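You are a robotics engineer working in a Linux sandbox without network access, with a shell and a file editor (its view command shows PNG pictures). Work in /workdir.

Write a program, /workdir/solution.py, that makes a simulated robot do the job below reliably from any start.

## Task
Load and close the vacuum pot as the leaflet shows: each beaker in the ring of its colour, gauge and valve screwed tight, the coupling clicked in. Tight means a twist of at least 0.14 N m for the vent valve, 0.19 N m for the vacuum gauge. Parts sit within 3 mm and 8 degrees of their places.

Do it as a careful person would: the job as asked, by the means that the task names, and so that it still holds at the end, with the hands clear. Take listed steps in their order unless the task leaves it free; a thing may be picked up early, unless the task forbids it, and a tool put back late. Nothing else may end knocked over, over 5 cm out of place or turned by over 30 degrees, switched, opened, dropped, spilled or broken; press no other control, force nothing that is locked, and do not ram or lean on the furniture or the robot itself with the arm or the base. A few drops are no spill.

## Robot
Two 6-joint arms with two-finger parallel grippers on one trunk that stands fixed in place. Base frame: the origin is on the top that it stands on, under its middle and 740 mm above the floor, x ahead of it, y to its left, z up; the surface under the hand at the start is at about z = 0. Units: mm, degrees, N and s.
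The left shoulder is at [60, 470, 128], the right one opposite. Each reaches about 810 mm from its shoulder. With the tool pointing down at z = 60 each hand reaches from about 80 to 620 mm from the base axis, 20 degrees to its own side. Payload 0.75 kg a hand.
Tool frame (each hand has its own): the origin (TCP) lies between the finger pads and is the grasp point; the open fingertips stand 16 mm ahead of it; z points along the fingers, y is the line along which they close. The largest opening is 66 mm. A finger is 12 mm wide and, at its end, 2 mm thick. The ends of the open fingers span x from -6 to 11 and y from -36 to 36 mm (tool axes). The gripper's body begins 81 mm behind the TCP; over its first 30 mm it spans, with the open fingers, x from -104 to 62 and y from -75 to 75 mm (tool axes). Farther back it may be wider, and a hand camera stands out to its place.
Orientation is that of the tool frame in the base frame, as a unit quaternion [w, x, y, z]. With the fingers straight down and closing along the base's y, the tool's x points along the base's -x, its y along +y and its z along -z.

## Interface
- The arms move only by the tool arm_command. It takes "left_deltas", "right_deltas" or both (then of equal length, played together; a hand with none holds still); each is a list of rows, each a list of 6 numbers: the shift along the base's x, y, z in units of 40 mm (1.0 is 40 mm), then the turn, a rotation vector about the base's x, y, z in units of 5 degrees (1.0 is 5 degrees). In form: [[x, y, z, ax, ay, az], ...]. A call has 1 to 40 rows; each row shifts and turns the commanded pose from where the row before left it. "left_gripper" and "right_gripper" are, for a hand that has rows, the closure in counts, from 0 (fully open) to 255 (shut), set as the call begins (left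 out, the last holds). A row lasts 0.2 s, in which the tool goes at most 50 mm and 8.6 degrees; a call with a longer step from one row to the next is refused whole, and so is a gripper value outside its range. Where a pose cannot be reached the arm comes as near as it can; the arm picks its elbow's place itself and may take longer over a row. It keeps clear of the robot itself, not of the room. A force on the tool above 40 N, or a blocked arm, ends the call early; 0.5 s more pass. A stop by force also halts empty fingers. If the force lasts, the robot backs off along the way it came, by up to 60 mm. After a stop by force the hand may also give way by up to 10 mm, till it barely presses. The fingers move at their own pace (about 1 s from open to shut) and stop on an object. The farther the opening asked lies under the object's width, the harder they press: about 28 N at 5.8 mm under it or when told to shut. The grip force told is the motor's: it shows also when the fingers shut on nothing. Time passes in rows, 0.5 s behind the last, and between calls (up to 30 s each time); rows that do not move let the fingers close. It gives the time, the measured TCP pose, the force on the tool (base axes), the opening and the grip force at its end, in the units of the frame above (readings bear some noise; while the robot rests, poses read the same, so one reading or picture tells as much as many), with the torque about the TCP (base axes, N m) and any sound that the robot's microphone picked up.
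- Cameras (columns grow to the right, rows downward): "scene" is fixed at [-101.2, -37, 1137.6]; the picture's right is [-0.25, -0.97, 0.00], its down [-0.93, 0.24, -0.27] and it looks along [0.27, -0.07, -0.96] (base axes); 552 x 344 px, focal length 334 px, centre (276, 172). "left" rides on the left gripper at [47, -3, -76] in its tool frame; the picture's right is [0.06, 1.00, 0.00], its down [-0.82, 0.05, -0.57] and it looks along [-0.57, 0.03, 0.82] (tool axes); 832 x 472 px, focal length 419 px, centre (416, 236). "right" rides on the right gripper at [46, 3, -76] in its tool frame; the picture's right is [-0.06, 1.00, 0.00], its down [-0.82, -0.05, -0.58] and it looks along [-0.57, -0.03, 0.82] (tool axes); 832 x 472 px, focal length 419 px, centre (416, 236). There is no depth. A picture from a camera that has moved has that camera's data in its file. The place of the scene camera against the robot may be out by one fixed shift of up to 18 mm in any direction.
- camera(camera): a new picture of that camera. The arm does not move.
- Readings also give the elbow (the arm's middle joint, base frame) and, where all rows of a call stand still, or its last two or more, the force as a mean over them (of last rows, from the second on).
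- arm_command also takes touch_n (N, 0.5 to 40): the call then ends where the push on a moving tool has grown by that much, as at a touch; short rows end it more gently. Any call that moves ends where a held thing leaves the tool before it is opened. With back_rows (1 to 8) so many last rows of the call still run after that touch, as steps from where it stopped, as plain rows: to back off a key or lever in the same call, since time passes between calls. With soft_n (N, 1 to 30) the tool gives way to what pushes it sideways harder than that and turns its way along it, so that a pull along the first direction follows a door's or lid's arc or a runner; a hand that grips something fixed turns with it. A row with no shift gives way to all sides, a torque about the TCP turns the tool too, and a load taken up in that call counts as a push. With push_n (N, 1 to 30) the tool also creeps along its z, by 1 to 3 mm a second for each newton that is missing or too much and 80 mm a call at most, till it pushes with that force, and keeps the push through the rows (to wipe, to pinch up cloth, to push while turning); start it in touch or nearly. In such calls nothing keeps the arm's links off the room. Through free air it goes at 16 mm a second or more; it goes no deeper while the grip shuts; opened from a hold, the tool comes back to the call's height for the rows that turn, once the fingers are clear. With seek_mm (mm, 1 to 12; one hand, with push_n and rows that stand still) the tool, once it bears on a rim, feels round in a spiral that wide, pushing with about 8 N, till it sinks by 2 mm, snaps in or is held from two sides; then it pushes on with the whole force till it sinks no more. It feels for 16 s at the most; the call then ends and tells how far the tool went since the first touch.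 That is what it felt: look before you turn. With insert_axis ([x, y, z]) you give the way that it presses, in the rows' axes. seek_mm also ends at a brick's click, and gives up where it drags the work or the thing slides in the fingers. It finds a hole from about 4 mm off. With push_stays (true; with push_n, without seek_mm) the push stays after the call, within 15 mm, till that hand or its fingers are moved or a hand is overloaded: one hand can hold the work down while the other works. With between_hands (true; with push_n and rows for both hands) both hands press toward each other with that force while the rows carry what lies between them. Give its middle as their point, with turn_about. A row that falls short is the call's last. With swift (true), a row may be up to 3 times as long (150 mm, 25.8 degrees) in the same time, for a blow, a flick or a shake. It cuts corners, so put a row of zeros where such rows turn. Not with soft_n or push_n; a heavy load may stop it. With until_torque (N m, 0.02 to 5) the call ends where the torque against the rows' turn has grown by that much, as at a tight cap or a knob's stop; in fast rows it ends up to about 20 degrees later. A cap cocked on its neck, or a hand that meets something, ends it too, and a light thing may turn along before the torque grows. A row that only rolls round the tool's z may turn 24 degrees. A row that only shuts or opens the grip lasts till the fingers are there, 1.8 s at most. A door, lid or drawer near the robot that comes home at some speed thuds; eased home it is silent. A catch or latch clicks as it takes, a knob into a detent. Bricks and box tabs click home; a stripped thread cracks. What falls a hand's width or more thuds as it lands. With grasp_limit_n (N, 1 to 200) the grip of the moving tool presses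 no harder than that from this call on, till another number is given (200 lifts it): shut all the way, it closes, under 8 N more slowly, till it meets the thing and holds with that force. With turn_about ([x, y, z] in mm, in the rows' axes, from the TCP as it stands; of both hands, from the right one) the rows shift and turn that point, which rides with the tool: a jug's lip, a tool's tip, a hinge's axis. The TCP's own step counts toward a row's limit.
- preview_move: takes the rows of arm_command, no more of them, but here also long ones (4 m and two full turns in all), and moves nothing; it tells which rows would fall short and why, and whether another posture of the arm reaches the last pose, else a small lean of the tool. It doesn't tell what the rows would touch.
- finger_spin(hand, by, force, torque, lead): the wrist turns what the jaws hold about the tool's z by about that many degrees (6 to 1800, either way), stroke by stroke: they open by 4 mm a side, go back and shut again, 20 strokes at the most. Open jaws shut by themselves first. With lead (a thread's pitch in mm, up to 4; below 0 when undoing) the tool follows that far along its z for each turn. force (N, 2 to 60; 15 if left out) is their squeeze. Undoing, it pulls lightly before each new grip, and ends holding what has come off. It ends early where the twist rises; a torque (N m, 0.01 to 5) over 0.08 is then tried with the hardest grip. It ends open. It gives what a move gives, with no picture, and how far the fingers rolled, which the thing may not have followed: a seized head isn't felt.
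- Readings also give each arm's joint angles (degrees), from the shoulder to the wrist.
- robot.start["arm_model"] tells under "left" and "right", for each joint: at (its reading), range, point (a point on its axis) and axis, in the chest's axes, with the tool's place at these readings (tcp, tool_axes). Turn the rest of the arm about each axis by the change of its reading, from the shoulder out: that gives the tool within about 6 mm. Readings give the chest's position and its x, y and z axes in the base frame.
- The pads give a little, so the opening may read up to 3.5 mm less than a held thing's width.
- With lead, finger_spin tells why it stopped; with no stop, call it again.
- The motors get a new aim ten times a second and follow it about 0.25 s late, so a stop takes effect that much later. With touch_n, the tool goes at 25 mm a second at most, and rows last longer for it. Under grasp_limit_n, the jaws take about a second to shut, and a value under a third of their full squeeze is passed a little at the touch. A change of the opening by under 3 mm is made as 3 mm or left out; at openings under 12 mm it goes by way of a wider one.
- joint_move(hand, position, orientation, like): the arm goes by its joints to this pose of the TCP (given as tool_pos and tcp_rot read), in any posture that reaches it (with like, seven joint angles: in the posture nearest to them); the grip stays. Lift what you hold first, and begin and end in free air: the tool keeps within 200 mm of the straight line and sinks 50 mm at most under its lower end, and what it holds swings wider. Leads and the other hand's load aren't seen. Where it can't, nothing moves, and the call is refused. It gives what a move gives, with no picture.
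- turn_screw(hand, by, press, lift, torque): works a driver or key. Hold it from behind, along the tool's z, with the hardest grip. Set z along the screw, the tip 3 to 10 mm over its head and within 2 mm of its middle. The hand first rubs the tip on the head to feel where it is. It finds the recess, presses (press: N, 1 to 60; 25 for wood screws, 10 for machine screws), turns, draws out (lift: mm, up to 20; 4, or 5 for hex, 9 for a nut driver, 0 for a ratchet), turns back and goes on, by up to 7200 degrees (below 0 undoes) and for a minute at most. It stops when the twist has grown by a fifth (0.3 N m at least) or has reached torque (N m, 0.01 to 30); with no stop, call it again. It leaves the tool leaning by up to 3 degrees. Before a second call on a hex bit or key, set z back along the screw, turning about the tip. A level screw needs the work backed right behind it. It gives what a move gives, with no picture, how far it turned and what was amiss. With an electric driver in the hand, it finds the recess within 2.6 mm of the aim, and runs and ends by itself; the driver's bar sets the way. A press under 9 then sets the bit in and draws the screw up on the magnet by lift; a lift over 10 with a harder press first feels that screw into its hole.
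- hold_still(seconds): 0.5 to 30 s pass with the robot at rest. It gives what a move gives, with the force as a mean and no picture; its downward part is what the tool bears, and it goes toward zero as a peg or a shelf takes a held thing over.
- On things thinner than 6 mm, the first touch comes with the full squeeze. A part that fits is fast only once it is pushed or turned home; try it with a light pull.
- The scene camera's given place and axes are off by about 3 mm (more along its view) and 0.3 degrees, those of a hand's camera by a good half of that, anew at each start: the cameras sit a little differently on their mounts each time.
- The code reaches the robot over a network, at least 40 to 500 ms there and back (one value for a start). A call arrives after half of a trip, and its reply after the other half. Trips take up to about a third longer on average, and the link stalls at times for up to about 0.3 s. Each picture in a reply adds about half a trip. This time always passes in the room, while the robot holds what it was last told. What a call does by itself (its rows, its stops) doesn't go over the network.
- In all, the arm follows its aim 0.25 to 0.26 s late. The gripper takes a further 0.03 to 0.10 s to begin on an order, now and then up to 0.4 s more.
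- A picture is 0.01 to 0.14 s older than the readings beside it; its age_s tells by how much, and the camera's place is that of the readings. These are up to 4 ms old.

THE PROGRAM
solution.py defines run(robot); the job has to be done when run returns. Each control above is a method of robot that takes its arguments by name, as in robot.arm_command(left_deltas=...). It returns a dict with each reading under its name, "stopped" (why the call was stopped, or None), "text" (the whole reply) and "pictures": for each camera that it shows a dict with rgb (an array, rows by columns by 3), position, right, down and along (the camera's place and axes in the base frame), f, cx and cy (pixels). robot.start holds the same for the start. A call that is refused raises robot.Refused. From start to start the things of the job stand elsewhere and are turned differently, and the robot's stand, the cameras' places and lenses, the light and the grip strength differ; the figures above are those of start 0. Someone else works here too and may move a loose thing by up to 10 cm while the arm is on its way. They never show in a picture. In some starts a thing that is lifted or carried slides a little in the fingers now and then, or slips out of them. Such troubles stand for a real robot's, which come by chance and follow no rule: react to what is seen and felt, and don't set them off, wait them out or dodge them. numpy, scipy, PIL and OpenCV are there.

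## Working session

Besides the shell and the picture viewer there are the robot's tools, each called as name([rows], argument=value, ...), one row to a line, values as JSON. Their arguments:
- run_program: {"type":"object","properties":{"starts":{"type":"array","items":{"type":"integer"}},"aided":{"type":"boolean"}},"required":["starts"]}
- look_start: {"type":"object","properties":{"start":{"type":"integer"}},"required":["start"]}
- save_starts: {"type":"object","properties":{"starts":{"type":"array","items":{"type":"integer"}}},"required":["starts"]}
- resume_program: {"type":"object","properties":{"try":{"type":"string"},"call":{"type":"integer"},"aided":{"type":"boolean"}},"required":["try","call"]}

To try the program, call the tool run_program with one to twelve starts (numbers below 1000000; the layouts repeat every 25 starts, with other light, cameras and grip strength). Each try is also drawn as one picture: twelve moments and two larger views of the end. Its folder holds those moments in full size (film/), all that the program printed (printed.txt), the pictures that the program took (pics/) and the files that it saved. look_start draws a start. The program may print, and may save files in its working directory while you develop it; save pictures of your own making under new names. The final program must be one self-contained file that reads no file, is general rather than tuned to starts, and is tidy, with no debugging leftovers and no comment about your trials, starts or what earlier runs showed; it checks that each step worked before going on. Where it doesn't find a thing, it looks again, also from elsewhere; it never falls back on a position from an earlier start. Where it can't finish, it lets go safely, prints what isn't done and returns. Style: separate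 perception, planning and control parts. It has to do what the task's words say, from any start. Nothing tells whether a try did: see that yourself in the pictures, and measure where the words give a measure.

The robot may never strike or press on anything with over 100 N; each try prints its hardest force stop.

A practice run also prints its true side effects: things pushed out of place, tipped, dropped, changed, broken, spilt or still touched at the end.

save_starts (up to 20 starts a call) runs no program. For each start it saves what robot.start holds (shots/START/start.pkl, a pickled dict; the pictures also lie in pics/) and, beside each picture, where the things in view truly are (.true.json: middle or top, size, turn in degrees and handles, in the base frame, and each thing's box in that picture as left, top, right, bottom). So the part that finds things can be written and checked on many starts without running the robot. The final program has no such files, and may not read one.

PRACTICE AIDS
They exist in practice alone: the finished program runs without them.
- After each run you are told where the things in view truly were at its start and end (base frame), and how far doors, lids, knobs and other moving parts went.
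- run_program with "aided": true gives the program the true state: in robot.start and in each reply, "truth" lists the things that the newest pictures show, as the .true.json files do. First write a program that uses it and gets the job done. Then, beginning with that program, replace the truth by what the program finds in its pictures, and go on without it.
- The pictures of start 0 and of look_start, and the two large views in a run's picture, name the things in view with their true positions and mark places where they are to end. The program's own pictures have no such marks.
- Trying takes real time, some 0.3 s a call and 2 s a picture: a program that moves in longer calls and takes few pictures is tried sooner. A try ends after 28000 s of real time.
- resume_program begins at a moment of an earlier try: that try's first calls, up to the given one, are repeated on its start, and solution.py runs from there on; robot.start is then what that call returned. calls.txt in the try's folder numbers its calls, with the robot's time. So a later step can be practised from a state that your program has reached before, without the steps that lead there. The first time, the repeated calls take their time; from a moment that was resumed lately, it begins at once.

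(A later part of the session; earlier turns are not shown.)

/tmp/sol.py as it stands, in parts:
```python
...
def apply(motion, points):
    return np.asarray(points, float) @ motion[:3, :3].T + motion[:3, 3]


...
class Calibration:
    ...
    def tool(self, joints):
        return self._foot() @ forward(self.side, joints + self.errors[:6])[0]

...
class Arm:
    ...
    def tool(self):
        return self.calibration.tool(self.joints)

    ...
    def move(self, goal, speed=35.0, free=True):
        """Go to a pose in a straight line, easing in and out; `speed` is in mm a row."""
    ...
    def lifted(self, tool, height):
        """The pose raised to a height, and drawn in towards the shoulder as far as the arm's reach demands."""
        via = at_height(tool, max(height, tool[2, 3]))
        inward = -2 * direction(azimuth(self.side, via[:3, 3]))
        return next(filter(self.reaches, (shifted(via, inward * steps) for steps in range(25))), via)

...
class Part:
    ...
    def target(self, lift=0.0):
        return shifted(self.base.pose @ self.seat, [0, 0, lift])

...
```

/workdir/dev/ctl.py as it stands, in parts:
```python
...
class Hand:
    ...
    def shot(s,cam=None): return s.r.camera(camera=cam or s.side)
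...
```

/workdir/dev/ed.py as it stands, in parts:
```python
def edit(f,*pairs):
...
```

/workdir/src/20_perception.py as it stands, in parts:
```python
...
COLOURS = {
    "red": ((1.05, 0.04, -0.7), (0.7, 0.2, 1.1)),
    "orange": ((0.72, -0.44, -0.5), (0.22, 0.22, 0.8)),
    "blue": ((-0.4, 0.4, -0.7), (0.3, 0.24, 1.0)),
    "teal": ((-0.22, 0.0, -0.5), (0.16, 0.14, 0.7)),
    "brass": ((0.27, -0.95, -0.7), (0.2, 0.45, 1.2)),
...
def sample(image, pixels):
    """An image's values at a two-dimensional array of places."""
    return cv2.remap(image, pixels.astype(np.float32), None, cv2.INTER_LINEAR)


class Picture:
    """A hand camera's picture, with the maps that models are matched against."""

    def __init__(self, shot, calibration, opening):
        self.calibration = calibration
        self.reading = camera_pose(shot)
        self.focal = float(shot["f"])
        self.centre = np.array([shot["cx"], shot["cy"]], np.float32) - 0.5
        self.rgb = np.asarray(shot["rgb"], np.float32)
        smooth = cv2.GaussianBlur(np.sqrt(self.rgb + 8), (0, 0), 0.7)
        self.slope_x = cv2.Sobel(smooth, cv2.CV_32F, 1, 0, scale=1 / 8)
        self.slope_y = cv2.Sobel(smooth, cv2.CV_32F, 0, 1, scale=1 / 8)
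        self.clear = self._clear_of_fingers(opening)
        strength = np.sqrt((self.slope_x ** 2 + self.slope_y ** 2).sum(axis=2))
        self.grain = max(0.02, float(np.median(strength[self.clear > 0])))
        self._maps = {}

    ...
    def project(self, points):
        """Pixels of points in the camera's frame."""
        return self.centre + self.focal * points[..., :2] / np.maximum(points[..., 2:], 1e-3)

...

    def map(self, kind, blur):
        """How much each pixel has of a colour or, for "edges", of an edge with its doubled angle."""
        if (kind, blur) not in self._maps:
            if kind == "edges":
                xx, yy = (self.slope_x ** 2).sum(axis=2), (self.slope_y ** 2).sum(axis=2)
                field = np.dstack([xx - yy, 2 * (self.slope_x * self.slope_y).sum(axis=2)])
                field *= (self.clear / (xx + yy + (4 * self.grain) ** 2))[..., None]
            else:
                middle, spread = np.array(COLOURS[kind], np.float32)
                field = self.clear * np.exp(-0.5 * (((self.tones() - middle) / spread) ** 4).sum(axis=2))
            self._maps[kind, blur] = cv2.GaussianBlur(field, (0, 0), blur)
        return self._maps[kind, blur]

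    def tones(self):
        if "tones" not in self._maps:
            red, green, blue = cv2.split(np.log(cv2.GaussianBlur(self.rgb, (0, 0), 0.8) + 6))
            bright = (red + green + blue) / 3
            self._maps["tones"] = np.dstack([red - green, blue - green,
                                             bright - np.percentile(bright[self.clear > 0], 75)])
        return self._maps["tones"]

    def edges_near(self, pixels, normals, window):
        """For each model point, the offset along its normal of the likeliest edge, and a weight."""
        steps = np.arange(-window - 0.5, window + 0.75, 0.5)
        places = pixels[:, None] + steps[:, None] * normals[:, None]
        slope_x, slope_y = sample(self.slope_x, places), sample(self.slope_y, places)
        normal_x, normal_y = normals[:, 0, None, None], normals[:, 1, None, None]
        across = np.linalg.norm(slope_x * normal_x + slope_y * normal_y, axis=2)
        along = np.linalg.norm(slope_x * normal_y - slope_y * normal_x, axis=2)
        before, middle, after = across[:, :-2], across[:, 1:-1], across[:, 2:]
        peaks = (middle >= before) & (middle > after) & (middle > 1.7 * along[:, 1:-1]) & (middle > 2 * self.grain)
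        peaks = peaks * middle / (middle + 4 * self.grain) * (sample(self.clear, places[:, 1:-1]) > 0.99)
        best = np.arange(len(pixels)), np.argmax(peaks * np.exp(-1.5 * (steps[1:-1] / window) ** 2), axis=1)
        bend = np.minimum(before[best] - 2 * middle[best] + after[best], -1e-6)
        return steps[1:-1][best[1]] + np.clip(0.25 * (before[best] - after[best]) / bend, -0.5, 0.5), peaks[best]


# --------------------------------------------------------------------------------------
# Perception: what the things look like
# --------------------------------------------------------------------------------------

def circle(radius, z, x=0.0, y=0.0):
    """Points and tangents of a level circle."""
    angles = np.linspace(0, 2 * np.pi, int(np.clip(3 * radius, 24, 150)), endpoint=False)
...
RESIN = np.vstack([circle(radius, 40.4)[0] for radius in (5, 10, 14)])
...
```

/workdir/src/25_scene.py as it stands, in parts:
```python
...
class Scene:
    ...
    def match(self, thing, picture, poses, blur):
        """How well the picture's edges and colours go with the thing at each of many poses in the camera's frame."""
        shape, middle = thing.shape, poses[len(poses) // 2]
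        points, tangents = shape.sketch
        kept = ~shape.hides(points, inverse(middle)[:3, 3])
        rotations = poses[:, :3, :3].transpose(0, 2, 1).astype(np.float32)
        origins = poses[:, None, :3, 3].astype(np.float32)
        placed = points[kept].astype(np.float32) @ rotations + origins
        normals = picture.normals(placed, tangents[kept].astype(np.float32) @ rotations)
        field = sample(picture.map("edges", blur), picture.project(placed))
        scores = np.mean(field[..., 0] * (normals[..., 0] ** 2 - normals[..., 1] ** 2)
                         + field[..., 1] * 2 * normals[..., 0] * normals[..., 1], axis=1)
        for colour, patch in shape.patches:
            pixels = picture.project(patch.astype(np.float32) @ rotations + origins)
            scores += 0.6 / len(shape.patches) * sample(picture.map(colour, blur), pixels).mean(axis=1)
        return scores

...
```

```bash
cd /workdir; cat src/50_job.py; cat dev/wrap.py dev/build.py dev/sv.py dev/tr.sh
```

```text
# --------------------------------------------------------------------------------------
# The job
# --------------------------------------------------------------------------------------

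class Job:
    """The leaflet's steps, each one checked by eye and done again if need be."""

    ATTEMPTS = 8
    PORT_TRIES = 8
    STANDING_DRIFTS = (variances(0.3, 0, 0, 0.2), variances(3, 0, 0, 3))
    HELD_DRIFTS = (in_grip(0.15, 0.05, 0.2, 0.2), in_grip(1.5, 0.3, 2, 1), in_grip(5, 0.5, 6, 4))

    def __init__(self, robot):
        self.arms = {side: Arm(robot, side) for side in SIDES}
        self.pot = Thing("pot", POT, 0.0)
        self.carrier = Thing("carrier", CARRIER, BOARD_TOP)
        self.lid = Thing("lid", LID, BOARD_TOP)
        self.ring = Thing("sealing ring", RING, BOARD_TOP)
        self.beakers = [Thing(f"{colour} beaker", RED_BEAKER if colour == "red" else PLAIN_BEAKER, BOARD_TOP)
                        for colour, _ in SEATS]
        self.parts = [Carrier(self.carrier, self.pot, [0, 0, 8.3]),
                      *(Beaker(beaker, self.carrier, [*seat, 4.0]) for beaker, (_, seat) in zip(self.beakers, SEATS)),
                      Ring(self.ring, self.pot, [0, 0, 69.0]),
                      Lid(self.lid, self.pot, [0, 0, 68.0]),
                      Gauge(Thing("vacuum gauge", GAUGE, BOARD_TOP + 7), self.lid, 0.0),
                      Valve(Thing("vent valve", VALVE, BOARD_TOP + 7), self.lid, PORT_SPACING),
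                      Coupling(Thing("hose coupling", COUPLING, BOARD_TOP + 3), self.lid, -PORT_SPACING)]
        self.scene = Scene([arm.calibration for arm in self.arms.values()],
                           [self.pot] + [part.thing for part in self.parts])

    # Looking

    def tour(self, arm, poses):
        """Pictures from each of the poses."""
        pictures = []
        for tool in poses:
            arm.travel(tool, TRAVEL_HEIGHT - 40, 45)
            pictures.append(arm.snap())
        return pictures

    def rest(self, arm):
        if not arm.is_at(rest_pose(arm.side), (20, 20, 10, 10)):
            arm.travel(rest_pose(arm.side), TRAVEL_HEIGHT, 45)

    def other(self, arm):
        return self.arms["left" if arm.side == "right" else "right"]

    def survey(self):
        """Calibrate each arm on a large thing and find all things; looks round again while something is missing."""
        pictures = {side: [] for side in SIDES}
        anchors = {"left": self.carrier, "right": self.ring}
        calibrated = set()
        for turned in (0, 15, -15):
            for side, arm in self.arms.items():
                pictures[side] = self.tour(arm, survey_poses(arm, turned))
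                self.rest(arm)
                if side not in calibrated:
                    anchors[side].place = pose([150, -250 * MIRROR[side], BOARD_TOP])
                    if self.scene.calibrate(anchors[side], pictures[side]):
                        calibrated.add(side)
                        self.scene.put(anchors[side], anchors[side].place, STANDING)
                        self.scene.discover(anchors[side], pictures[side][-4:], 5)
            if len(calibrated) == len(SIDES):
                self.discover_all(pictures)
                for roughness in (3, 1):
                    self.scene.reconcile(pictures["left"] + pictures["right"], roughness)
                if all(thing.known for thing in self.scene.things) and self.tell_white_from_grey(pictures["right"] + pictures["left"]):
                    return
        raise Setback("not found: " + ", ".join(thing.name for thing in self.scene.things if not thing.known))

    def discover_all(self, pictures):
        """Search each half of the table, first for the things with most to show."""
        for thing in sorted(self.scene.things, key=lambda thing: thing.shape is PLAIN_BEAKER):
            for side in SIDES if thing is self.lid else SIDES[::-1]:
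                if not thing.known:
                    middle = [150, 0 if thing is self.pot else -250 * MIRROR[side], thing.foot_z]
                    self.scene.put(thing, pose(middle), STANDING)
                    thing.known = self.scene.discover(thing, pictures[side], SEARCH_REACH)

    def tell_white_from_grey(self, pictures):
        white, grey = (beaker for beaker in self.beakers if beaker.shape is PLAIN_BEAKER)
        gaps = np.array([self.scene.resin_brightness(white, picture) - self.scene.resin_brightness(grey, picture)
                         for picture in pictures])
        gaps = gaps[np.isfinite(gaps)]
        if len(gaps) and np.median(gaps) < 0:
            places = white.place, grey.place
            self.scene.put(white, places[1], STANDING)
            self.scene.put(grey, places[0], STANDING)
        return len(gaps) > 0

    def find_again(self, thing):
        """Look from several sides for a thing that is no longer where it was. The closed pot is known by its lid."""
        landmark = self.lid if thing is self.pot and self.lid.base else thing
        before = upright(thing.pose, thing.position[2])
        arm = self.arms["left" if thing.position[1] > 0 else "right"]
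        if any(other.holder is arm for other in self.scene.things):
            arm = self.other(arm)
        self.rest(self.other(arm))
        arm.grip(FULL_OPENING)
        for count, reach in ((3, 115), (len(SURVEY), SEARCH_REACH)):
            pictures = self.tour(arm, poses_showing(arm, before[:3, 3], count))
            for height in dict.fromkeys([before[2, 3], thing.foot_z]):
                self.scene.put(thing, at_height(before, height), variances(2, 4, 0.05, 2))
                thing.known = (self.scene.discover(landmark, pictures, reach)
                               and self.scene.track([landmark], pictures, self.STANDING_DRIFTS))
                if thing.known:
                    return
        raise Setback(f"the {thing.name} is nowhere to be seen")

    def look(self, arms, *things):
        """Bring the places of the things up to date; it is a setback if one of them does not show."""
        pictures = [arm.snap() for arm in arms]
        for thing in things:
            members = thing.stack if thing in self.seated else [thing]
            if not self.scene.track(members, pictures, self.HELD_DRIFTS if thing.holder else self.STANDING_DRIFTS):
                members[-1].known = thing.holder is not None
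                raise Setback(f"the {thing.name} is not where it was")

    @property
    def seated(self):
        return [self.pot] + [part.thing for part in self.parts if part.placed]

    # Handling

    def grasp_for(self, part, arm):
        """The best grasp that the arm can take, as a pose against the part's position."""
        neighbours = [thing for thing in self.scene.things
                      if thing.known and thing is not part.thing and thing.shape.radius < 30]
        for tool in part.grasps(arm.side, neighbours):
            if arm.is_free(tool):
                return shifted(tool, -part.thing.position)
        raise Setback(f"the {part.thing.name} is out of reach")

    def pick(self, part, arm):
        """Come down on a part, looking all the way, grip it and lift it."""
        thing = part.thing
        arm.grip(FULL_OPENING)
        above = part.grasps(arm.side, [])[0]
        arm.travel(shifted(above, [0, 0, 100]), TRAVEL_HEIGHT)
        self.look([arm], thing)
        grasp = self.grasp_for(part, arm)
        arm.move(shifted(grasp, thing.position + [0, 0, 45]))
        self.look([arm], thing)
        arm.grip(part.opening)
        arm.settle(shifted(grasp, thing.position + [0, 0, 45]), (1.5, 4, 1, 2))
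        arm.move(shifted(grasp, thing.position), 15)
        self.look([arm], thing)
        arm.settle(shifted(grasp, thing.position), (0.7, 1.0, 0.8, 2), tries=6)
        self.take(part, arm, part.grip_force)
        arm.load, part.picked_at = part.weight, arm.tool
        arm.move(shifted(arm.tool, [0, 0, 30]), 8)
        self.scene.loosen(thing, part.sagging)

    def take(self, part, arm, force, width=None):
        width = width or part.width
        for _ in range(3):
            arm.grip(0, force)
            if arm.opening < width + 1.5:
                break
        if abs(arm.opening - width) > 3.5:
            opening = arm.opening
            arm.grip(part.opening)
            raise Setback(f"the fingers stopped at {opening} mm, which is not the {part.thing.name}")
        self.scene.put(part.thing, inverse(arm.tool) @ part.thing.pose, part.unsteady, arm)

    def let_go(self, part, arm, spread):
        arm.load = 0.0
        self.scene.put(part.thing, inverse(part.base.pose) @ part.thing.pose, spread, base=part.base)
        arm.grip(part.release_opening or part.opening)

    def line_up(self, part, arms, lift, heading, drop=0.0, offset=(0, 0, 0)):
        """Hold the part, as the cameras see it, so that sinking by `drop` brings it to `lift` over its seat."""
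        arm, thing = arms[0], part.thing

        def goal():
            return arm.above(part.holding_pose(arm, shifted(part.target(lift), offset), heading), drop)

        if not arm.is_near(goal()):
            height = self.carrying_height(part, arm)
            arm.travel(arm.lifted(goal(), height), height, 25)
            self.look(arms, thing, part.base)
        if not arm.is_at(goal(), (3, 3, 2, 8), thing.place[:3, 3]):
            arm.move(goal(), 12)
        for _ in range(6):
            self.look(arms, thing, part.base)
            if arm.is_at(goal(), np.multiply(part.slack, 1.4), thing.place[:3, 3]):
                return
            arm.settle(goal(), part.slack, thing.place[:3, 3], tries=16)

    def carrying_height(self, part, arm):
        """The TCP's height at which the held part clears what stands in and on the pot."""
        top = max(thing.position[2] + thing.shape.height for thing in self.seated)
        return top + 22 + (arm.tool[2, 3] - part.thing.position[2])

    def heading_for(self, part, arm):
        for heading in part.headings(arm.side):
            if arm.reaches(part.holding_pose(arm, part.target(15), heading)):
                return heading
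        raise Setback(f"the place for the {part.thing.name} is out of reach")

    def set_down(self, part, arms):
        """Lower a part onto its seat and let it go there."""
        arm, thing = arms[0], part.thing
        heading = self.heading_for(part, arm)
        for lift in part.stages:
            self.line_up(part, arms, lift, heading)
        goal = arm.above(part.holding_pose(arm, part.target(), heading), 4)
        arm.move(goal, 6, free=False)
        self.look(arms, thing)
        if part.misplacement()[0] < 9 and part.misplacement()[1] < 4:
            arm.settle(arm.above(part.holding_pose(arm, part.target(), heading), 4), part.slack, thing.place[:3, 3], 4)
            arm.sink(thing.position[2] - part.target()[2, 3] + 0.5, 2.5)
        distance, angle = part.misplacement()
        if distance > part.tolerance + 0.7 or angle > 4:
            raise Setback(f"the {thing.name} is caught {distance:.1f} mm and {angle:.1f} degrees from its seat")
        self.let_go(part, arm, variances(1.0, 1.5, 0.8, 1.0))

    def insert(self, part, arm):
        """Bring a fitting's foot into its port, feeling round the place that the camera shows."""
        heading, search = self.heading_for(part, arm), PortSearch()
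        for _ in range(self.PORT_TRIES):
            self.line_up(part, [arm], part.depth, heading, 7.0, search.aim())
            arm.sink(-4.0 - part.insertion(), 3.0)
            on_rim = part.holding_pose(arm, shifted(part.target(part.depth), search.aim()), heading)
            arm.settle(arm.above(on_rim, -part.insertion()), part.last_slack, part.thing.place[:3, 3])
            arm.sink(part.FREE_DEPTH - part.insertion(), 3.0)
            landing = part.thing.position - part.target()[:3, 3]
            if self.goes_in(part, arm):
                return
            search.missed(landing)
            arm.back_off(7.0 + part.insertion())
        raise Setback(f"the {part.thing.name} does not enter its port")

    def goes_in(self, part, arm):
        """Whether a fitting that has been let down on its port slides in, with a light push if it rubs."""
        if part.insertion() < 1.0:
            return False
        for _ in range(3):
            if part.insertion() < part.FREE_DEPTH - 1.0:
                arm.press(5.0)
        self.look([arm], part.thing)
        return part.insertion() > 0.55 * part.FREE_DEPTH

    def screw_in(self, part, arm):
        """Run a fitting in with a light grip, which spares the lid, and tighten it with a firm one."""
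        for _ in range(12):
            if part.thing.holder is None:
                self.regrip(part, arm)
            stroke = part.STROKE / 2 - arm.rolled
            last = part.turned + stroke > part.TURN - 60
            self.take(part, arm, FIRM if last else part.running_force)
            arm.press(4.0)
            if last:
                part.fastened = self.tighten(part, arm)
            else:
                arm.roll(stroke, part.PITCH * stroke / 360)
                if not part.engaged:
                    self.check_thread(part, arm, stroke)
                part.engaged, part.turned = True, part.turned + stroke
            self.let_go(part, arm, variances(0.7, 1.0, 0.5, 0.1))
            if part.fastened:
                return
            arm.roll(-part.STROKE / 2 - arm.rolled)
        raise Setback(f"the {part.thing.name} does not come tight")

    def check_thread(self, part, arm, stroke):
        """The first stroke must have drawn the fitting in; if not, it is undone before the fingers let go."""
        self.scene.loosen(part.thing, part.unsteady)
        self.look([arm], part.thing)
        if part.insertion() < part.FREE_DEPTH - 1.0:
            arm.roll(-stroke - 10)
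            self.take(part, arm, FIRM)
            raise Setback(f"the thread of the {part.thing.name} does not take")

    def regrip(self, part, arm):
        """Bring the open fingers round a fitting that stands in its port."""
        self.look([arm], part.thing)
        goal = part.regrip_pose(arm.side)
        if not arm.is_at(goal, (3, 4, 2, 8)):
            arm.travel(goal, TRAVEL_HEIGHT, 12)
            self.look([arm], part.thing)
            goal = part.regrip_pose(arm.side)
        arm.settle(goal, (0.6, 2.0, 0.8, 8))

    def tighten(self, part, arm):
        """Turn on in small steps until the twist has grown well over what counts as tight."""
        free = max(part.TURN - part.turned - 60, 0)
        if free:
            arm.roll(free, part.PITCH * free / 360)
        part.turned += free
        while part.tightness() < 1.45 and arm.rolled < part.STROKE / 2 + 5:
            step = 2.0 if part.tightness() > 0.4 else 4.0
            arm.roll(step, part.PITCH * step / 360)
            part.turned += step
            part.twists.append(arm.twist)
        return part.tightness() >= 1.45

    def click_in(self, part, arm):
        """Push the coupling in until it stands firm, take a better hold and push on until it clicks."""
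        if not part.engaged:
            self.push(part, arm, (8, 10, 12))
            self.look([arm], part.thing)
            if part.insertion() < part.FREE_DEPTH + 1.5:
                raise Setback(f"the {part.thing.name} sticks in the mouth of its port")
            part.engaged = True
            self.push(part, arm, (14, 17, 20), part.depth - 3.5)
            self.let_go(part, arm, variances(0.7, 2.5, 1.5, 0.1))
        if not part.fastened:
            self.regrip(part, arm)
            self.take(part, arm, FIRM, part.BARB_WIDTH)
            self.push(part, arm, (10, 14, 18, 22, 24, 26, 28, 30, 32, 34, 36))
            self.let_go(part, arm, variances(0.7, 2.5, 1.0, 0.1))

    def push(self, part, arm, forces, depth=np.inf):
        """Press ever harder, until the click is heard or the part is `depth` deep."""
        for force in forces:
            if not part.fastened and part.insertion() < depth:
                arm.press(force)
                part.fastened = "snap" in arm.report

    def inspect(self, part, arms):
        """Draw back and see whether the part sits where it should."""
        arm, thing = arms[0], part.thing
        arm.move(arm.lifted(arm.tool, arm.tool[2, 3] + 35), 12)
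        arm.grip(FULL_OPENING)
        self.look(arms, thing, part.base)
        distance, angle = part.misplacement()
        if distance > part.tolerance or angle > 5:
            raise Setback(f"the {thing.name} is {distance:.1f} mm and {angle:.1f} degrees from its seat")
        self.scene.put(thing, upright(thing.place, part.seat[2, 3]), variances(0.5, 0.15, 0.05, 0.4), base=part.base)
        part.placed = True

    # The steps

    def attempt(self, part):
        for thing in (self.pot, part.thing):
            if not thing.known:
                self.find_again(thing)
        arm = part.arm = part.arm or self.arms["left" if part.thing.position[1] > 0 else "right"]
        arms = [arm, self.other(arm)] if part.watched else [arm]
        if part.watched:
            arms[1].grip(FULL_OPENING)
            arms[1].travel(watch_pose(arms[1].side, self.pot), TRAVEL_HEIGHT)
        else:
            self.rest(self.other(arm))
        if not part.engaged:
            if part.thing.holder is None:
                self.pick(part, arm)
            if isinstance(part, Fitting):
                self.insert(part, arm)
            else:
                self.set_down(part, arms)
        if isinstance(part, Threaded) and not part.fastened:
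            self.screw_in(part, arm)
        if isinstance(part, Coupling) and not part.fastened:
            self.click_in(part, arm)
        self.inspect(part, arms)

    def recover(self, part):
        """After a setback: notice what has left the fingers and get the hand clear."""
        arm = part.arm
        if part.thing.holder and part.engaged:
            self.let_go(part, arm, variances(0.7, 2.5, 1.0, 0.1))
        if part.thing.holder and arm.opening < part.width - 3.5:
            self.let_go(part, arm, STANDING)
            part.thing.known = False
        if arm and arm.tool[2, 3] < TRAVEL_HEIGHT - 30:
            arm.back_off(12)

    def fit(self, part):
        for _ in range(self.ATTEMPTS):
            try:
                return self.attempt(part)
            except Setback as setback:
                print(f"Setback: {setback}.")
                with contextlib.suppress(Setback):
                    self.recover(part)
        raise Setback(f"the {part.thing.name} could not be fitted")

    def put_back(self, part):
        """Set a part that is still in the hand down where it came from, unless it stands in its port."""
        arm = part.arm
        with contextlib.suppress(Setback):
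            if not part.engaged:
                above = arm.above(part.picked_at, 8)
                arm.travel(above, self.carrying_height(part, arm), 20)
                arm.settle(above, part.slack)
                arm.sink(10, 3.0)
        self.let_go(part, arm, STANDING)

    def withdraw(self):
        """Leave both hands empty and clear of the work."""
        for part in self.parts:
            with contextlib.suppress(Setback):
                if part.thing.holder:
                    self.put_back(part)
        for arm in sorted(self.arms.values(), key=lambda arm: abs(arm.tool[1, 3]), reverse=True):
            with contextlib.suppress(Setback):
                self.rest(arm)

    def run(self):
        self.survey()
        for part in self.parts:
            self.fit(part)


def run(robot):
    job = Job(robot)
    try:
        job.run()
        print("The vacuum pot is loaded and closed.")
    except (Setback, np.linalg.LinAlgError) as failure:
        print(f"Giving up: {failure}. Not done:", ", ".join(part.thing.name for part in job.parts if not part.placed))
    job.withdraw()


# ---- development wrapper ----
import pickle,time,base64,traceback,zlib
np.set_printoptions(suppress=True,linewidth=220,precision=1)
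TN={'pot':'vacuum pot','carrier':'beaker carrier','lid':'acrylic lid','sealing ring':'sealing ring','red beaker':'red resin beaker','white beaker':'white resin beaker','grey beaker':'grey resin beaker','vacuum gauge':'vacuum gauge','vent valve':'vent valve','hose coupling':'hose coupling'}
class Rec:
    def __init__(s,robot):
        s.r=robot; s.start=robot.start; s.Refused=robot.Refused; s.clock=0; s.n=s.n0=0; s.truth=[]; s.f=open('trace.txt','w'); s.g=open('log.pk','wb'); s.t0=time.time()
    def say(s,*a): print('%d %.0f'%(s.n,s.clock),*a,file=s.f,flush=True)
    def __getattr__(s,n):
        def f(**k):
            if s.n-s.n0>LIMIT: raise SystemError('call limit')
            rep=getattr(s.r,n)(**k); s.n+=1; s.clock=rep.get('clock',s.clock)
            if n=='camera': s.truth=rep.get('truth') or []; s.shot=rep['pictures'][k['camera']]
            x=[l for l in rep.get('text','').split('\n') if not l.startswith(('left','right','chest','clock')) and l]
            if n!='camera' and n!='preview_move' and (x or rep.get('stopped')): s.say('   reply',n,x,rep.get('stopped'))
            return rep
        return f
def state_of(job):
    return dict(cal={s:(a.calibration.mount,a.calibration.errors.copy(),a.bias.copy(),a.load,a.joints.copy(),a.opening,a.aim.copy(),a.calibration.mount_readings) for s,a in job.arms.items()},cov=job.scene.covariance.astype(np.float32),
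      things=[(t.place,t.holder.side if t.holder else job.scene.things.index(t.base) if t.base else None,t.known) for t in job.scene.things],parts=[(p.placed,p.fastened,getattr(p,'turned',0) or 1e-6*p.engaged,(p.arm and p.arm.side,p.picked_at)) for p in job.parts])
def restore(job,st):
    for s,a in job.arms.items(): a.calibration.mount,a.calibration.errors,a.bias,a.load=st['cal'][s][:4]; a.calibration.mount_readings=(st['cal'][s]+(1,))[7]
    job.scene.covariance=st['cov'].astype(float)
    for t,(p,h,k) in zip(job.scene.things,st['things']): t.place,t.holder,t.base,t.known=p,job.arms.get(h),job.scene.things[h] if isinstance(h,int) else None,k
    for p,(a,b,c,h) in zip(job.parts,st['parts']):
        p.placed,p.fastened,p.turned,p.engaged=a,b,c,c>0
        if isinstance(h,tuple): p.arm,p.picked_at=job.arms.get(h[0]),h[1]
        elif h is not None: p.arm,p.picked_at=job.arms['left' if h[1,3]>0 else 'right'],tool_pose(h[:3,3]+[0,0,p.grip_height],90)
def instrument(R):
    def true(t):
        c=[x for x in R.truth if x['name']==TN[t.name]]
        if not c: return ''
        c=min(c,key=lambda x:np.hypot(*(np.array(x['centre'][:2])-t.position[:2])))
        m=apply(t.pose,[0,0,(c['foot_top_z'][1]-c['foot_top_z'][0])/2])
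        return 'TRUE-est %s y%.0f t%d z%d'%(np.array(c['centre'])-m,wrap(c['yaw']+90-yaw_of(t.pose)) if t.shape.keyed else 0,c['tilt'],c['foot_top_z'][0])
    def hook(cls,name,after=None,before=None):
        old=getattr(cls,name)
        def new(self,*a,**k):
            if before: before(self,*a,**k)
            r=old(self,*a,**k)
            if after: after(self,r,*a,**k)
            return r
        setattr(cls,name,new)
    def observe(S,t,p):
        si=S.sight(t,p); su=S.fuse(t,si) if si else -1
        R.say('  obs',t.name,'H' if t.holder else '',p.calibration.side[0],'#%d'%p.n,'sup %.2f n%d s%.0f'%(si.support,si.count,su) if si else 'NONE',t.position,'tilt %.1f'%tilt_of(t.pose),true(t))
        return si is not None and su<S.GATE
    Scene.observe=observe
    def snapped(arm,p):
        job=R.job; p.n=R.n; sh=dict(R.shot); sh['rgb']=cv2.imencode('.png',np.asarray(sh['rgb'],np.uint8),[cv2.IMWRITE_PNG_COMPRESSION,1])[1]
        pickle.dump((R.n,arm.side,sh,R.truth,state_of(job)),R.g); R.g.flush()
    hook(Arm,'snap',snapped)
    def st(A): return '%s %s h%.0f f%s tw%.2f w%.1f'%(A.side[0],A.tool[:3,3],heading_of(A.tool),A.force.round(),A.twist,A.opening)
    hook(Arm,'move',lambda A,r,g,*a,**k:R.say(' move',st(A),'e',-pose_error(A.tool,g)[:3]))
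    hook(Arm,'settle',lambda A,r,g,s,point=(0,0,0),*a,**k:R.say(' settle',st(A),'e',-pose_error(A.tool,g,point)))
    for n in ('sink','roll','press','grip','back_off'): hook(Arm,n,lambda A,r,*a,n=n,**k:R.say(' '+n,np.round(a,1),st(A)))
    for n in ('pick','set_down','insert','screw_in','click_in','inspect','recover','line_up'):
        hook(Job,n,before=lambda J,p,*a,n=n,**k:R.say(n.upper(),p.thing.name,'real %.0f'%(time.time()-R.t0),a[1:] if n=='line_up' else ''))
    hook(Job,'find_again',before=lambda J,t:R.say('FIND',t.name),after=lambda J,r,t:R.say('FOUND',t.name,t.position,true(t)))
    def save(J,p,tag='fit'): pickle.dump(state_of(J),open('state_%d.pkl'%R.n,'wb')); R.say('CHECKPOINT',R.n,tag,p.thing.name)
    hook(Job,'fit',before=save)
    for n in ('insert','set_down','screw_in','click_in'): hook(Job,n,before=lambda J,p,*a,n=n:save(J,p,n))
    hook(Job,'inspect',lambda J,r,p,a:R.say('PLACED',p.thing.name,'%.1f %.1f'%p.misplacement()))
    hook(Job,'survey',lambda J,r:[R.say('  found',t.name,t.position,'%.1f'%yaw_of(t.pose)) for t in J.scene.things])
    jf=open('joints.txt','w'); play=Arm._play
    def played(A,aims,*a,**k):
        import sys as _s
        q=A.joints.copy(); t=A.tool[:3,3]; mid=A._lag(q)[0]; play(A,aims,*a,**k); f=_s._getframe(1); nm=f.f_code.co_name
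        if nm=='_follow': nm=f.f_back.f_code.co_name
        F=lambda v:' '.join('%5.2f'%x for x in v)
        print(R.n,A.side[0],nm[:6].ljust(6),'| ask',F(A.aim-q-mid),'| dq',F(A.joints-q),'| dx',F(A.tool[:3,3]-t),'| q',F(A.joints),'| b',F(A.bias[:5]),'| t %.2f'%R.clock,'| lag',F(A.aim-A.joints),'| load %.2f'%A.load,file=jf,flush=True)
    Arm._play=played
    old=Setback.__init__
    def init(e,m): old(e,m); R.say('SETBACK',m)
    Setback.__init__=init
real_run=run
def run(robot):
    global Job
    R=Rec(robot); instrument(R)
    try:
        if RESUME:
            st=pickle.loads(zlib.decompress(base64.b64decode(RESUME))); R.n=R.n0=st['n']
            robot.start['pictures']={s:dict(position=[0,0,0],right=[1,0,0],down=[0,1,0],along=[0,0,1]) for s in SIDES}
            job=Job(R); restore(job,st); job.survey=lambda:None
            fit=job.fit; job.fit=lambda p:None if p.placed or (STOP and job.parts.index(p)>=STOP) else fit(p)
        else: job=Job(R)
        R.job=job; Job=lambda r:job; real_run(R)
    except Exception:
        R.say(traceback.format_exc()); print(traceback.format_exc()[-300:])
    R.say('END real %.0f cpu %.0f'%(time.time()-R.t0,time.process_time()))
import sys,glob,pickle,zlib,base64
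src=''.join(open(f).read() for f in sorted(glob.glob('/workdir/src/*.py')))
if sys.argv[1]=='dev':
    res=None; stop=0
    if len(sys.argv)>2:
        st=pickle.load(open(glob.glob('/workdir/runs/%s*/state_%s.pkl'%(sys.argv[2],sys.argv[3]))[0],'rb')); st['n']=int(sys.argv[3]); res=base64.b64encode(zlib.compress(pickle.dumps(st))).decode()
        stop=int(sys.argv[4]) if len(sys.argv)>4 else 0
    src+=open('/workdir/dev/wrap.py').read()+'RESUME=%r\nSTOP=%d\nLIMIT=%s\n'%(res,stop,__import__('os').environ.get('LIMIT',1800))
if __import__('os').environ.get('EXP'): src+=open('/workdir/dev/'+__import__('os').environ['EXP']).read()
compile(src,'s','exec'); open('/workdir/solution.py','w').write(src)
exec(open('/workdir/dev/off.py').read())
import resource
TN2={'pot':'vacuum pot','carrier':'beaker carrier','lid':'acrylic lid','sealing ring':'sealing ring','red beaker':'red resin beaker','white beaker':'white resin beaker','grey beaker':'grey resin beaker'}
class A2(FakeArm):
    def __init__(s,robot,side): s.calibration=Calibration(side); s.side=side; s.joints=np.zeros(6)
Arm=A2
def replay(run):
    f=open(glob.glob('/workdir/runs/%s*/log.pk'%run)[0],'rb'); recs=[pickle.load(f) for i in range(16)]
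    J=Job(None); J.rest=lambda a:None; truth={}
    def tour(arm,poses):
        out=[]
        for n,side,sh,tr,st in recs:
            if side==arm.side:
                arm.calibration.mount=st['cal'][side][0]; sh=dict(sh); sh['rgb']=cv2.imdecode(sh['rgb'],1); out.append(Picture(sh,arm.calibration,st['cal'][side][5]))
                for nm in set(x['name'] for x in tr):
                    c=[x for x in tr if x['name']==nm]
                    if len(c)>=len(truth.get(nm,[])): truth[nm]=c
        return out
    J.tour=tour; t0=time.process_time()
    global survey_poses
    survey_poses=lambda a,t:None
    try: J.survey()
    except Setback as e: print(e)
    E=[]
    for t in J.scene.things:
        c=truth.get(TN2.get(t.name,t.name))
        if c: E.append(min((np.array(x['centre'][:2])-t.position[:2] for x in c),key=np.linalg.norm))
    print(run,'cpu %.0f'%(time.process_time()-t0),'rss',resource.getrusage(0).ru_maxrss//1024,np.round(np.linalg.norm(E-np.median(E,0),axis=1),1) if E else '')
    return J
if __name__=='__main__':
    for r in sys.argv[1:]: replay(r)
#!/bin/bash
# tr.sh RUNGLOB : compact trace
cat /workdir/runs/$1*/trace.txt | sed 's/  */ /g; s/\[ /[/g; s/ \]/]/g; s/\. / /g; s/\.\]/]/g; s/-0\.\([0-9]\)/-.\1/g; s/ 0\.\([0-9]\)/ .\1/g; s/TRUE-est/T/; s/ beaker//'
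```

```bash
cd /workdir; cat dev/ed.py; cat dev/off.py; grep -n "\.map(\|tones()" src/*.py
```

```text
def edit(f,*pairs):
    f='/workdir/'+f; s=open(f).read()
    for a,b in zip(pairs[::2],pairs[1::2]):
        if isinstance(a,tuple):
            i=s.index(a[0]); j=s.index(a[1],i+1) if a[1] else len(s); s=s[:i]+b+s[j:]
        else:
            assert s.count(a)==1,(s.count(a),a); s=s.replace(a,b)
    open(f,'w').write(s)
import pickle,glob,sys,time,os
src=''.join(open(f).read() for f in sorted(glob.glob('/workdir/src/*.py')))
open('/tmp/sol.py','w').write(src); sys.path.insert(0,'/tmp')
exec(compile(src,'/tmp/sol.py','exec'))
np.set_printoptions(suppress=True,linewidth=220,precision=2)
def mkcal(s,m):
    c=Calibration(s); c.mount=m; return c
def load_survey(d):
    log=pickle.load(open(d+'/log.pkl','rb')); st=log[0][2]
    cal={s:mkcal(s,inverse(forward(s,read_joints(st,s))[0])@camera_pose(st['pictures'][s])) for s in SIDES}
    pics=[];last=st
    for n,k,r in log:
        if 'left_tool_pos' in r: last=r
        if n=='camera' and k['camera']!='scene':
            s=k['camera']; p=Picture(r['pictures'][s],cal[s],last[s+'_gripper_width']); p.truth=r.get('truth'); p.last=last; pics.append(p)
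    return cal,pics,log
def overlay(p,items,sc=1):
    im=cv2.resize(p.rgb.astype(np.uint8),None,fx=sc,fy=sc,interpolation=cv2.INTER_CUBIC)
    for u,col in items:
        for a,b in (u+.5)*sc-.5:
            if abs(a)<9000 and abs(b)<9000: cv2.circle(im,(int(a*16),int(b*16)),10,col,-1,cv2.LINE_AA,4)
    return im
def mosaic(ims,cols,sc=1,f='/workdir/pics/v.png',rot=True):
    ims=[cv2.resize(np.ascontiguousarray(i[::-1,::-1]) if rot else i,None,fx=sc,fy=sc,interpolation=cv2.INTER_AREA) for i in ims]
    while len(ims)%cols: ims.append(np.zeros_like(ims[0]))
    cv2.imwrite(f,np.vstack([np.hstack(ims[i:i+cols]) for i in range(0,len(ims),cols)])[:,:,::-1])
DIRS=['/workdir/runs/030_start0']+sorted(glob.glob('/workdir/runs/031_*'))
TN={'pot':'vacuum pot','carrier':'beaker carrier','lid':'acrylic lid','ring':'sealing ring','red1':'red resin beaker','red2':'red resin beaker','pl1':'white resin beaker|grey resin beaker','pl2':'white resin beaker|grey resin beaker','gauge':'vacuum gauge','valve':'vent valve','coupling':'hose coupling'}
def make_things(): return {n:Thing(n,s,z) for n,s,z in (('pot',POT,0),('carrier',CARRIER,8),('lid',LID,8),('ring',RING,8),('red1',RED_BEAKER,8),('red2',RED_BEAKER,8),('gauge',GAUGE,15),('valve',VALVE,15),('coupling',COUPLING,11),('pl1',PLAIN_BEAKER,8),('pl2',PLAIN_BEAKER,8))}
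def truth_of(log):
    T={}
    for n,k,r in log:
        if n=='camera':
            for nm in set(t['name'] for t in r['truth']):
                ts=[t for t in r['truth'] if t['name']==nm]
                if len(ts)>=len(T.get(nm,[])): T[nm]=ts
    return T
def compare(T,tr):
    A=[];B=[];Y=[];N=[]
    for n,t in T.items():
        if not t.known: continue
        c=min((x for nm in TN[n].split('|') for x in tr[nm]),key=lambda x:np.hypot(*(np.array(x['centre'][:2])-t.position[:2]))); A.append(t.position[:2]);B.append(c['centre'][:2]);N.append(n);Y.append(wrap(yaw_of(t.pose)-c['yaw']-90) if t.shape.keyed else np.nan)
    A=np.array(A)@[1,1j];B=np.array(B)@[1,1j]; w=np.ones(len(A))
    for i in range(5):
        a,b=np.average(A,weights=w),np.average(B,weights=w); r=np.sum(w*(B-b)*np.conj(A-a)); r/=abs(r); e=(A-a)*r+b-B; w=1/(1+abs(e)**2)
    return {n:(x,y+np.degrees(np.angle(r))) for n,x,y in zip(N,e,Y)}
def load_est(d):
    cal,pics,log=load_survey(d); T=make_things(); S=Scene(cal.values(),T.values()); e,pl,C=pickle.load(open(d+'/est.pkl','rb')); S.covariance=C
    for s in SIDES: cal[s].errors[:]=e[s]
    for n,t in T.items(): t.place=pl[n]; t.known=True
    return cal,pics,log,T,S
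def crop(S,t,p,size=300,margin=1.25,draw=True,seen=None):
    seen=t.seen_from(p) if seen is None else seen; pts,tg,num=t.shape.outline(inverse(seen)[:3,3]); h=S.hidden(t,seen,pts,p); u=p.project(apply(seen,pts[~h] if (~h).any() else pts))
    ua=p.project(apply(seen,np.vstack([pts,[0,0,0]]))); c=(ua.min(0)+ua.max(0))/2; r=max((ua.max(0)-ua.min(0)).max()/2*margin,20); k=size/2/r
    M=np.array([[k,0,size/2-k*c[0]],[0,k,size/2-k*c[1]]]); im=cv2.warpAffine(p.rgb,M,(size,size),flags=cv2.INTER_CUBIC); im=np.clip(im*230/max(np.percentile(im,99),60),0,255).astype(np.uint8)
    if draw:
        for a,b in u*k+M[:,2]: cv2.circle(im,(int(a*16),int(b*16)),12,(0,255,0),-1,cv2.LINE_AA,4)
    return im
def load12(run):
    st=pickle.load(open('/workdir/shots/12/start.pkl','rb')); log=pickle.load(open(glob.glob('/workdir/runs/%03d_*'%run)[0]+'/log.pkl','rb'))
    cal={s:mkcal(s,inverse(forward(s,read_joints(st,s))[0])@camera_pose(st['pictures'][s])) for s in SIDES}
    pics=[];last=log[0][2]
    for i,(n,k,r) in enumerate(log):
        if 'left_tool_pos' in r: last=r
        if n=='camera' and k['camera']!='scene' and 'left_tool_pos' in last:
            s=k['camera']; p=Picture(r['pictures'][s],cal[s],last[s+'_gripper_width']); p.truth=r.get('truth'); p.last=last; p.i=i; pics.append(p)
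    return cal,pics,log
CAL12={'right':[.25,.23,-.47,-1.02,-1.04,-.78,-5.08,1.74,-.79,-.06,-.21,1.08,1.61,-.75,.07,-.15,-.03],'left':[-.55,-.1,-.06,1.94,1.97,1.33,6.34,2.51,.84,.03,.13,1.02,.62,-.48,-.13,-.02,-.02]}
def scene12(run):
    cal,pics,log=load12(run); T=make_things(); S=Scene(cal.values(),T.values())
    for s in SIDES: cal[s].errors[:]=CAL12[s]; S.forget(cal[s],np.diag((Calibration.SPREAD*0.1)**2))
    return cal,pics,log,T,S
def resid(si,names=None):
    num,res,q,scale,u,n=si.detail; out=[]
    for k in np.unique(num):
        m=(num==k)&(q>0); out.append('%d:%d/%d %+.2f~%.2f'%(k,m.sum(),(num==k).sum(),np.median(res[m]/scale[m]) if m.any() else 0,np.std(res[m]/scale[m]) if m.any() else 0))
    return ' '.join(out)
NAMES=['pot','carrier','red beaker','white beaker','grey beaker','red beaker 2','ring','lid','gauge','valve','coupling']
class FakeArm:
    def __init__(s,c,j): s.calibration=c; s.joints=j; s.side=c.side
    @property
    def tool(s): return s.calibration.tool(s.joints)
def load_log(run):
    f=open(glob.glob('/workdir/runs/%s*/log.pk'%run)[0],'rb'); L={}
    while 1:
        try: r=pickle.load(f); L[r[0]]=r
        except EOFError: return L
def moment(rec):
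    n,side,sh,truth,st=rec; arms={}
    for s in SIDES:
        c=mkcal(s,st['cal'][s][0]); c.errors=st['cal'][s][1].copy(); arms[s]=FakeArm(c,st['cal'][s][4])
    T={n:Thing(n,sp,z) for n,sp,z in zip(NAMES,(POT,CARRIER,RED_BEAKER,PLAIN_BEAKER,PLAIN_BEAKER,RED_BEAKER,RING,LID,GAUGE,VALVE,COUPLING),(0,8,8,8,8,8,8,8,15,15,11))}
    S=Scene([a.calibration for a in arms.values()],T.values()); S.covariance=st['cov'].astype(float); S.truth=truth; S.arms=arms
    for t,(p,h,k) in zip(T.values(),st['things']): t.place,t.holder,t.base,t.known=p,arms.get(h),S.things[h] if isinstance(h,int) else None,k
    sh=dict(sh); sh['rgb']=cv2.imdecode(sh['rgb'],1)
    return S,T,Picture(sh,arms[side].calibration,st['cal'][side][5])
def draw(S,ts,p):
    it=[]
    for t in ts:
        se=t.seen_from(p); pts,_,_=t.shape.outline(inverse(se)[:3,3]); P=apply(se,pts); ok=~S.hidden(t,se,pts,p)&(P[:,2]>10); sh=p.shows(P)
        it+=[(p.project(P[ok&sh]),(0,255,0)),(p.project(P[ok&~sh]),(0,90,255))]
    return overlay(p,it)
src/20_perception.py:85:                field = self.clear * np.exp(-0.5 * (((self.tones() - middle) / spread) ** 4).sum(axis=2))
src/25_scene.py:234:        field = sample(picture.map("edges", blur), picture.project(placed))
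src/25_scene.py:239:            scores += 0.6 / len(shape.patches) * sample(picture.map(colour, blur), pixels).mean(axis=1)
src/25_scene.py:395:        return np.percentile(sample(picture.tones(), picture.project(apply(seen, RESIN[shown]))[None])[0, :, 2], 30)
```

```bash
cd /workdir; cp -r src /tmp/src_0; cat > /tmp/e.py <<'EOF'
exec(open('/workdir/dev/ed.py').read())
edit('src/20_perception.py',
'''    """A hand camera's picture, with the maps that models are matched against."""
''','''    """A hand camera's picture, with the maps that models are matched against."""

    FULL_SCALE = 30000
''',
'''        self.rgb = np.asarray(shot["rgb"], np.float32)
        smooth = cv2.GaussianBlur(np.sqrt(self.rgb + 8), (0, 0), 0.7)
''','''        self.rgb = np.asarray(shot["rgb"], np.uint8)
        smooth = cv2.GaussianBlur(np.sqrt(self.rgb.astype(np.float32) + 8), (0, 0), 0.7)
''',
('    def map(self, kind, blur):','    def edges_near'),
'''    def tones(self):
        """Each pixel's colour in the terms of COLOURS."""
        red, green, blue = cv2.split(np.log(cv2.GaussianBlur(self.rgb.astype(np.float32), (0, 0), 0.8) + 6))
        bright = (red + green + blue) / 3
        return red - green, blue - green, bright - np.float32(np.percentile(bright[::3, ::3][self.clear[::3, ::3] > 0], 75))

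    def _field(self, kind):
        if kind == "edges":
            xx, yy, xy = (np.einsum("ijk,ijk->ij", *pair) for pair in (
                (self.slope_x, self.slope_x), (self.slope_y, self.slope_y), (self.slope_x, self.slope_y)))
            return np.dstack([xx - yy, 2 * xy]) * (self.clear / (xx + yy + (4 * self.grain) ** 2))[..., None]
        misfits = (np.square((tone - middle) / spread) for tone, middle, spread in zip(self.tones(), *COLOURS[kind]))
        return self.clear * np.exp(-0.5 * sum(map(np.square, misfits)))

    def measure(self, kind, blur, points):
        """How much of a colour or, for "edges", of an edge with its doubled angle shows at the points.

        The maps are kept as whole numbers and, the more they are blurred, at ever lower resolution.
        """
        zoom = min(1.0, 1.1 / blur)
        if kind not in self._maps:
            self._maps[kind] = (self._field(kind) * self.FULL_SCALE).astype(np.int16)
        if (kind, blur) not in self._maps:
            self._maps[kind, blur] = cv2.resize(cv2.GaussianBlur(self._maps[kind], (0, 0), blur), None, fx=zoom, fy=zoom)
        return sample(self._maps[kind, blur], (self.project(points) + 0.5) * zoom - 0.5) / np.float32(self.FULL_SCALE)

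    def forget_maps(self):
        self._maps = {}

''')
edit('src/25_scene.py',
'field = sample(picture.map("edges", blur), picture.project(placed))','field = picture.measure("edges", blur, placed)',
'''            pixels = picture.project(patch.astype(np.float32) @ rotations + origins)
            scores += 0.6 / len(shape.patches) * sample(picture.map(colour, blur), pixels).mean(axis=1)
''','''            shares = picture.measure(colour, blur, patch.astype(np.float32) @ rotations + origins)
            scores += 0.6 / len(shape.patches) * shares.mean(axis=1)
''',
'sample(picture.tones(), picture.project(apply(seen, RESIN[shown]))[None])[0, :, 2]','sample(picture.tones()[2], picture.project(apply(seen, RESIN[shown]))[None])')
EOF
python /tmp/e.py; export OMP_NUM_THREADS=1 OPENBLAS_NUM_THREADS=1; for r in 043_start114 043_start117; do python dev/sv.py $r & done; wait
```

```text
043_start117 cpu 20 rss 531 [0.5 0.5 0.3 0.7 0.5 0.3 0.2 0.5 0.4 0.2 0.4]
043_start114 cpu 20 rss 533 [1.2 2.9 0.2 0.3 0.1 0.4 0.2 3.2 0.7 0.6 1. ]
```

```bash
cd /workdir; cat > /tmp/e.py <<'EOF'
exec(open('/workdir/dev/ed.py').read())
edit('src/20_perception.py','''    def forget_maps(self):
        self._maps = {}

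''','')
edit('src/50_job.py',
'''        arm.move(arm.lifted(arm.tool, arm.tool[2, 3] + 35), 12)
''','''        arm.move(arm.lifted(arm.tool, part.target()[2, 3] + part.grip_height + 35), 12)
''')
EOF
python /tmp/e.py; export OMP_NUM_THREADS=1 OPENBLAS_NUM_THREADS=1; for r in 043_start115 043_start116; do python dev/sv.py $r & done; wait; dev/tr.sh 043_start117 | sed -n '/CLICK_IN/,$p' | cut -c1-170 | head -60
```

```text
043_start115 cpu 21 rss 534 [2.  4.2 0.6 0.5 0.  0.8 0.4 4.  0.6 1.2 1.4]
043_start116 cpu 22 rss 531 [0.4 0.5 0.1 0.1 0.  0.  0.  0.7 0.2 0.2 0.4]
771 1164 CLICK_IN hose coupling real 1981 
772 1167 press [8] r [192.7 -62.6 139.9] h82 f[0 -4 2] tw0.05 w16.7
773 1169 press [10] r [192.6 -62.7 138.2] h82 f[1 -2 6] tw-.01 w16.7
774 1170 press [12] r [192.6 -62.5 137.2] h82 f[2 4 11] tw-.01 w16.7
776 1171 obs hose coupling H r #776 sup .81 n67 s0 [192.5 -66.9 103.9] tilt 1.2 T [5.7 -8.6 .1] y0 t1 z104
777 1174 press [14] r [192.6 -62.4 136.7] h82 f[-1 -5 9] tw0.00 w16.7
778 1175 press [17] r [192.5 -62.4 136.1] h82 f[-0 -6 13] tw-.02 w16.7
779 1176 press [20] r [192.5 -61.5 135.6] h82 f[2 1 19] tw-.03 w16.7
780 1178 grip [25] r [192.4 -61.7 132.5] h82 f[-2 -9 -6] tw0.04 w25.7
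781 1178 obs hose coupling r #781 sup .88 n100 s3 [192.1 -66.6 104.9] tilt 1.8 T [5.8 -9.3 -3.4] y0 t2 z102
782 1182 move r [191.5 -65.6 155.3] h72 f[3 13 1] tw0.02 w25.7 e [-1 .9 -2.5]
784 1183 obs hose coupling r #784 sup .80 n105 s2 [192 -66.9 104.5] tilt 1.8 T [5.9 -8.9 -2.9] y0 t2 z102
786 1187 settle r [192.5 -66.6 156.6] h72 f[3 4 -5] tw0.03 w25.7 e [-0 -.1 -.9 -.1 -.1 0]
787 1188 grip [0 200] r [192.5 -66.5 156.8] h72 f[-0 0 0] tw-.02 w8.5
788 1190 press [10] r [192.4 -66.4 156.8] h72 f[-1 -5 6] tw0.01 w8.5
789 1191 press [14] r [192.3 -66.4 156.7] h72 f[2 5 17] tw-.01 w8.5
790 1192 press [18] r [192 -66.3 156.7] h72 f[1 4 17] tw0.01 w8.5
791 1193 press [22] r [191.6 -66.2 156.4] h72 f[-1 -3 16] tw0.00 w8.5
792 1195 press [24] r [191.4 -66.2 156.1] h72 f[3 5 22] tw0.00 w8.5
793 1196 press [26] r [191 -66.5 155.6] h72 f[1 -0 19] tw-.03 w8.5
794 1197 press [28] r [191 -66.4 155] h72 f[1 -0 22] tw0.03 w8.3
795 1198 reply arm_command ['heard: snap'] None
795 1198 press [30] r [190.6 -67.1 151.1] h72 f[1 -4 19] tw-.01 w8.5
796 1200 grip [25] r [188.1 -66.6 148.2] h72 f[-1 1 -4] tw0.00 w25.5
796 1200 INSPECT hose coupling real 2041 
797 1202 move r [188.3 -66.1 181.9] h72 f[1 -0 -9] tw0.01 w25.5 e [0.2 .5 -1.4]
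798 1204 grip [66] r [188.5 -65.6 182.6] h72 f[1 7 2] tw-.02 w65.5
799 1204 obs hose coupling r #799 sup .84 n106 s8 [190.7 -67.6 101.5] tilt 1.7 T [6.6 -8.5 -3.5] y0 t1 z98
799 1204 obs lid r #799 NONE [195.3 -6.6 68.1] tilt .0 T [5.7 -9.4 -.1] y-0 t0 z68
799 1204 obs pot r #799 sup .49 n357 s3 [195.4 -4.8 -.1] tilt .0 T [5.6 -9.2 .1] y-0 t0 z0
799 1204 SETBACK the hose coupling is 4.1 mm and 1.7 degrees from its seat
799 1204 RECOVER hose coupling real 2046 
799 1204 INSPECT hose coupling real 2046 
800 1207 move r [188.5 -64.7 217.8] h72 f[-1 -3 -8] tw0.04 w65.5 e [0.2 .9 .1]
801 1208 grip [66] r [188.5 -64.6 218.2] h72 f[1 4 1] tw-.03 w65.5
802 1208 obs hose coupling r #802 sup .81 n105 s1 [190.6 -67.6 102.5] tilt 1.6 T [6.7 -8.4 -4.4] y0 t1 z98
802 1208 obs lid r #802 sup .48 n271 s51 [195.2 -6.4 68.1] tilt .0 T [5.8 -9.6 -.1] y-1 t0 z68
802 1208 obs pot r #802 sup .56 n411 s4 [195.2 -4.7 -.1] tilt .0 T [5.8 -9.3 .1] y-0 t0 z0
802 1208 SETBACK the hose coupling is 5.0 mm and 1.7 degrees from its seat
802 1208 RECOVER hose coupling real 2052 
802 1208 INSPECT hose coupling real 2052 
803 1212 move r [188.7 -65 253.8] h72 f[-5 -15 -9] tw0.05 w65.5 e [0.6 -.2 .7]
804 1213 grip [66] r [188.9 -65.2 254.3] h72 f[-0 -4 -5] tw0.02 w65.5
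805 1213 obs hose coupling r #805 sup .87 n107 s2 [190.9 -67.2 102.9] tilt 1.6 T [6.3 -8.7 -4.9] y0 t1 z98
805 1213 obs lid r #805 sup .66 n291 s43 [195.3 -6.1 68.1] tilt .0 T [5.7 -9.9 -.1] y-1 t0 z68
805 1213 obs pot r #805 sup .57 n421 s2 [195.4 -4.6 -.1] tilt .0 T [5.6 -9.4 .1] y-0 t0 z0
805 1213 SETBACK the hose coupling is 5.3 mm and 1.6 degrees from its seat
805 1213 RECOVER hose coupling real 2057 
805 1213 INSPECT hose coupling real 2057 
806 1217 move r [189.1 -65.4 290.6] h72 f[-4 -18 -12] tw0.09 w65.5 e [0.3 -.2 .9]
807 1218 grip [66] r [189.2 -64.6 290.6] h72 f[4 9 7] tw-.01 w65.5
808 1218 obs hose coupling r #808 sup .87 n111 s3 [190.6 -67.1 103.2] tilt 1.7 T [6.6 -8.8 -5.2] y0 t1 z98
808 1218 obs lid r #808 sup .76 n292 s1 [194.8 -6.1 68.1] tilt .0 T [6.2 -9.9 -.1] y-0 t0 z68
808 1218 obs pot r #808 sup .63 n420 s1 [195.2 -4.7 -.1] tilt .0 T [5.8 -9.3 .1] y-0 t0 z0
808 1218 SETBACK the hose coupling is 5.5 mm and 1.7 degrees from its seat
808 1218 RECOVER hose coupling real 2062 
808 1218 INSPECT hose coupling real 2062 
809 1222 move r [188.4 -64.5 325.3] h72 f[-6 -15 -12] tw-.01 w65.5 e [-.6 .1 -.1]
810 1223 grip [66] r [188.5 -63.8 326.2] h72 f[5 13 11] tw-.03 w65.5
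811 1223 obs hose coupling r #811 sup .85 n110 s3 [190.8 -67.3 103.4] tilt 1.7 T [6.4 -8.6 -5.4] y0 t1 z98
```

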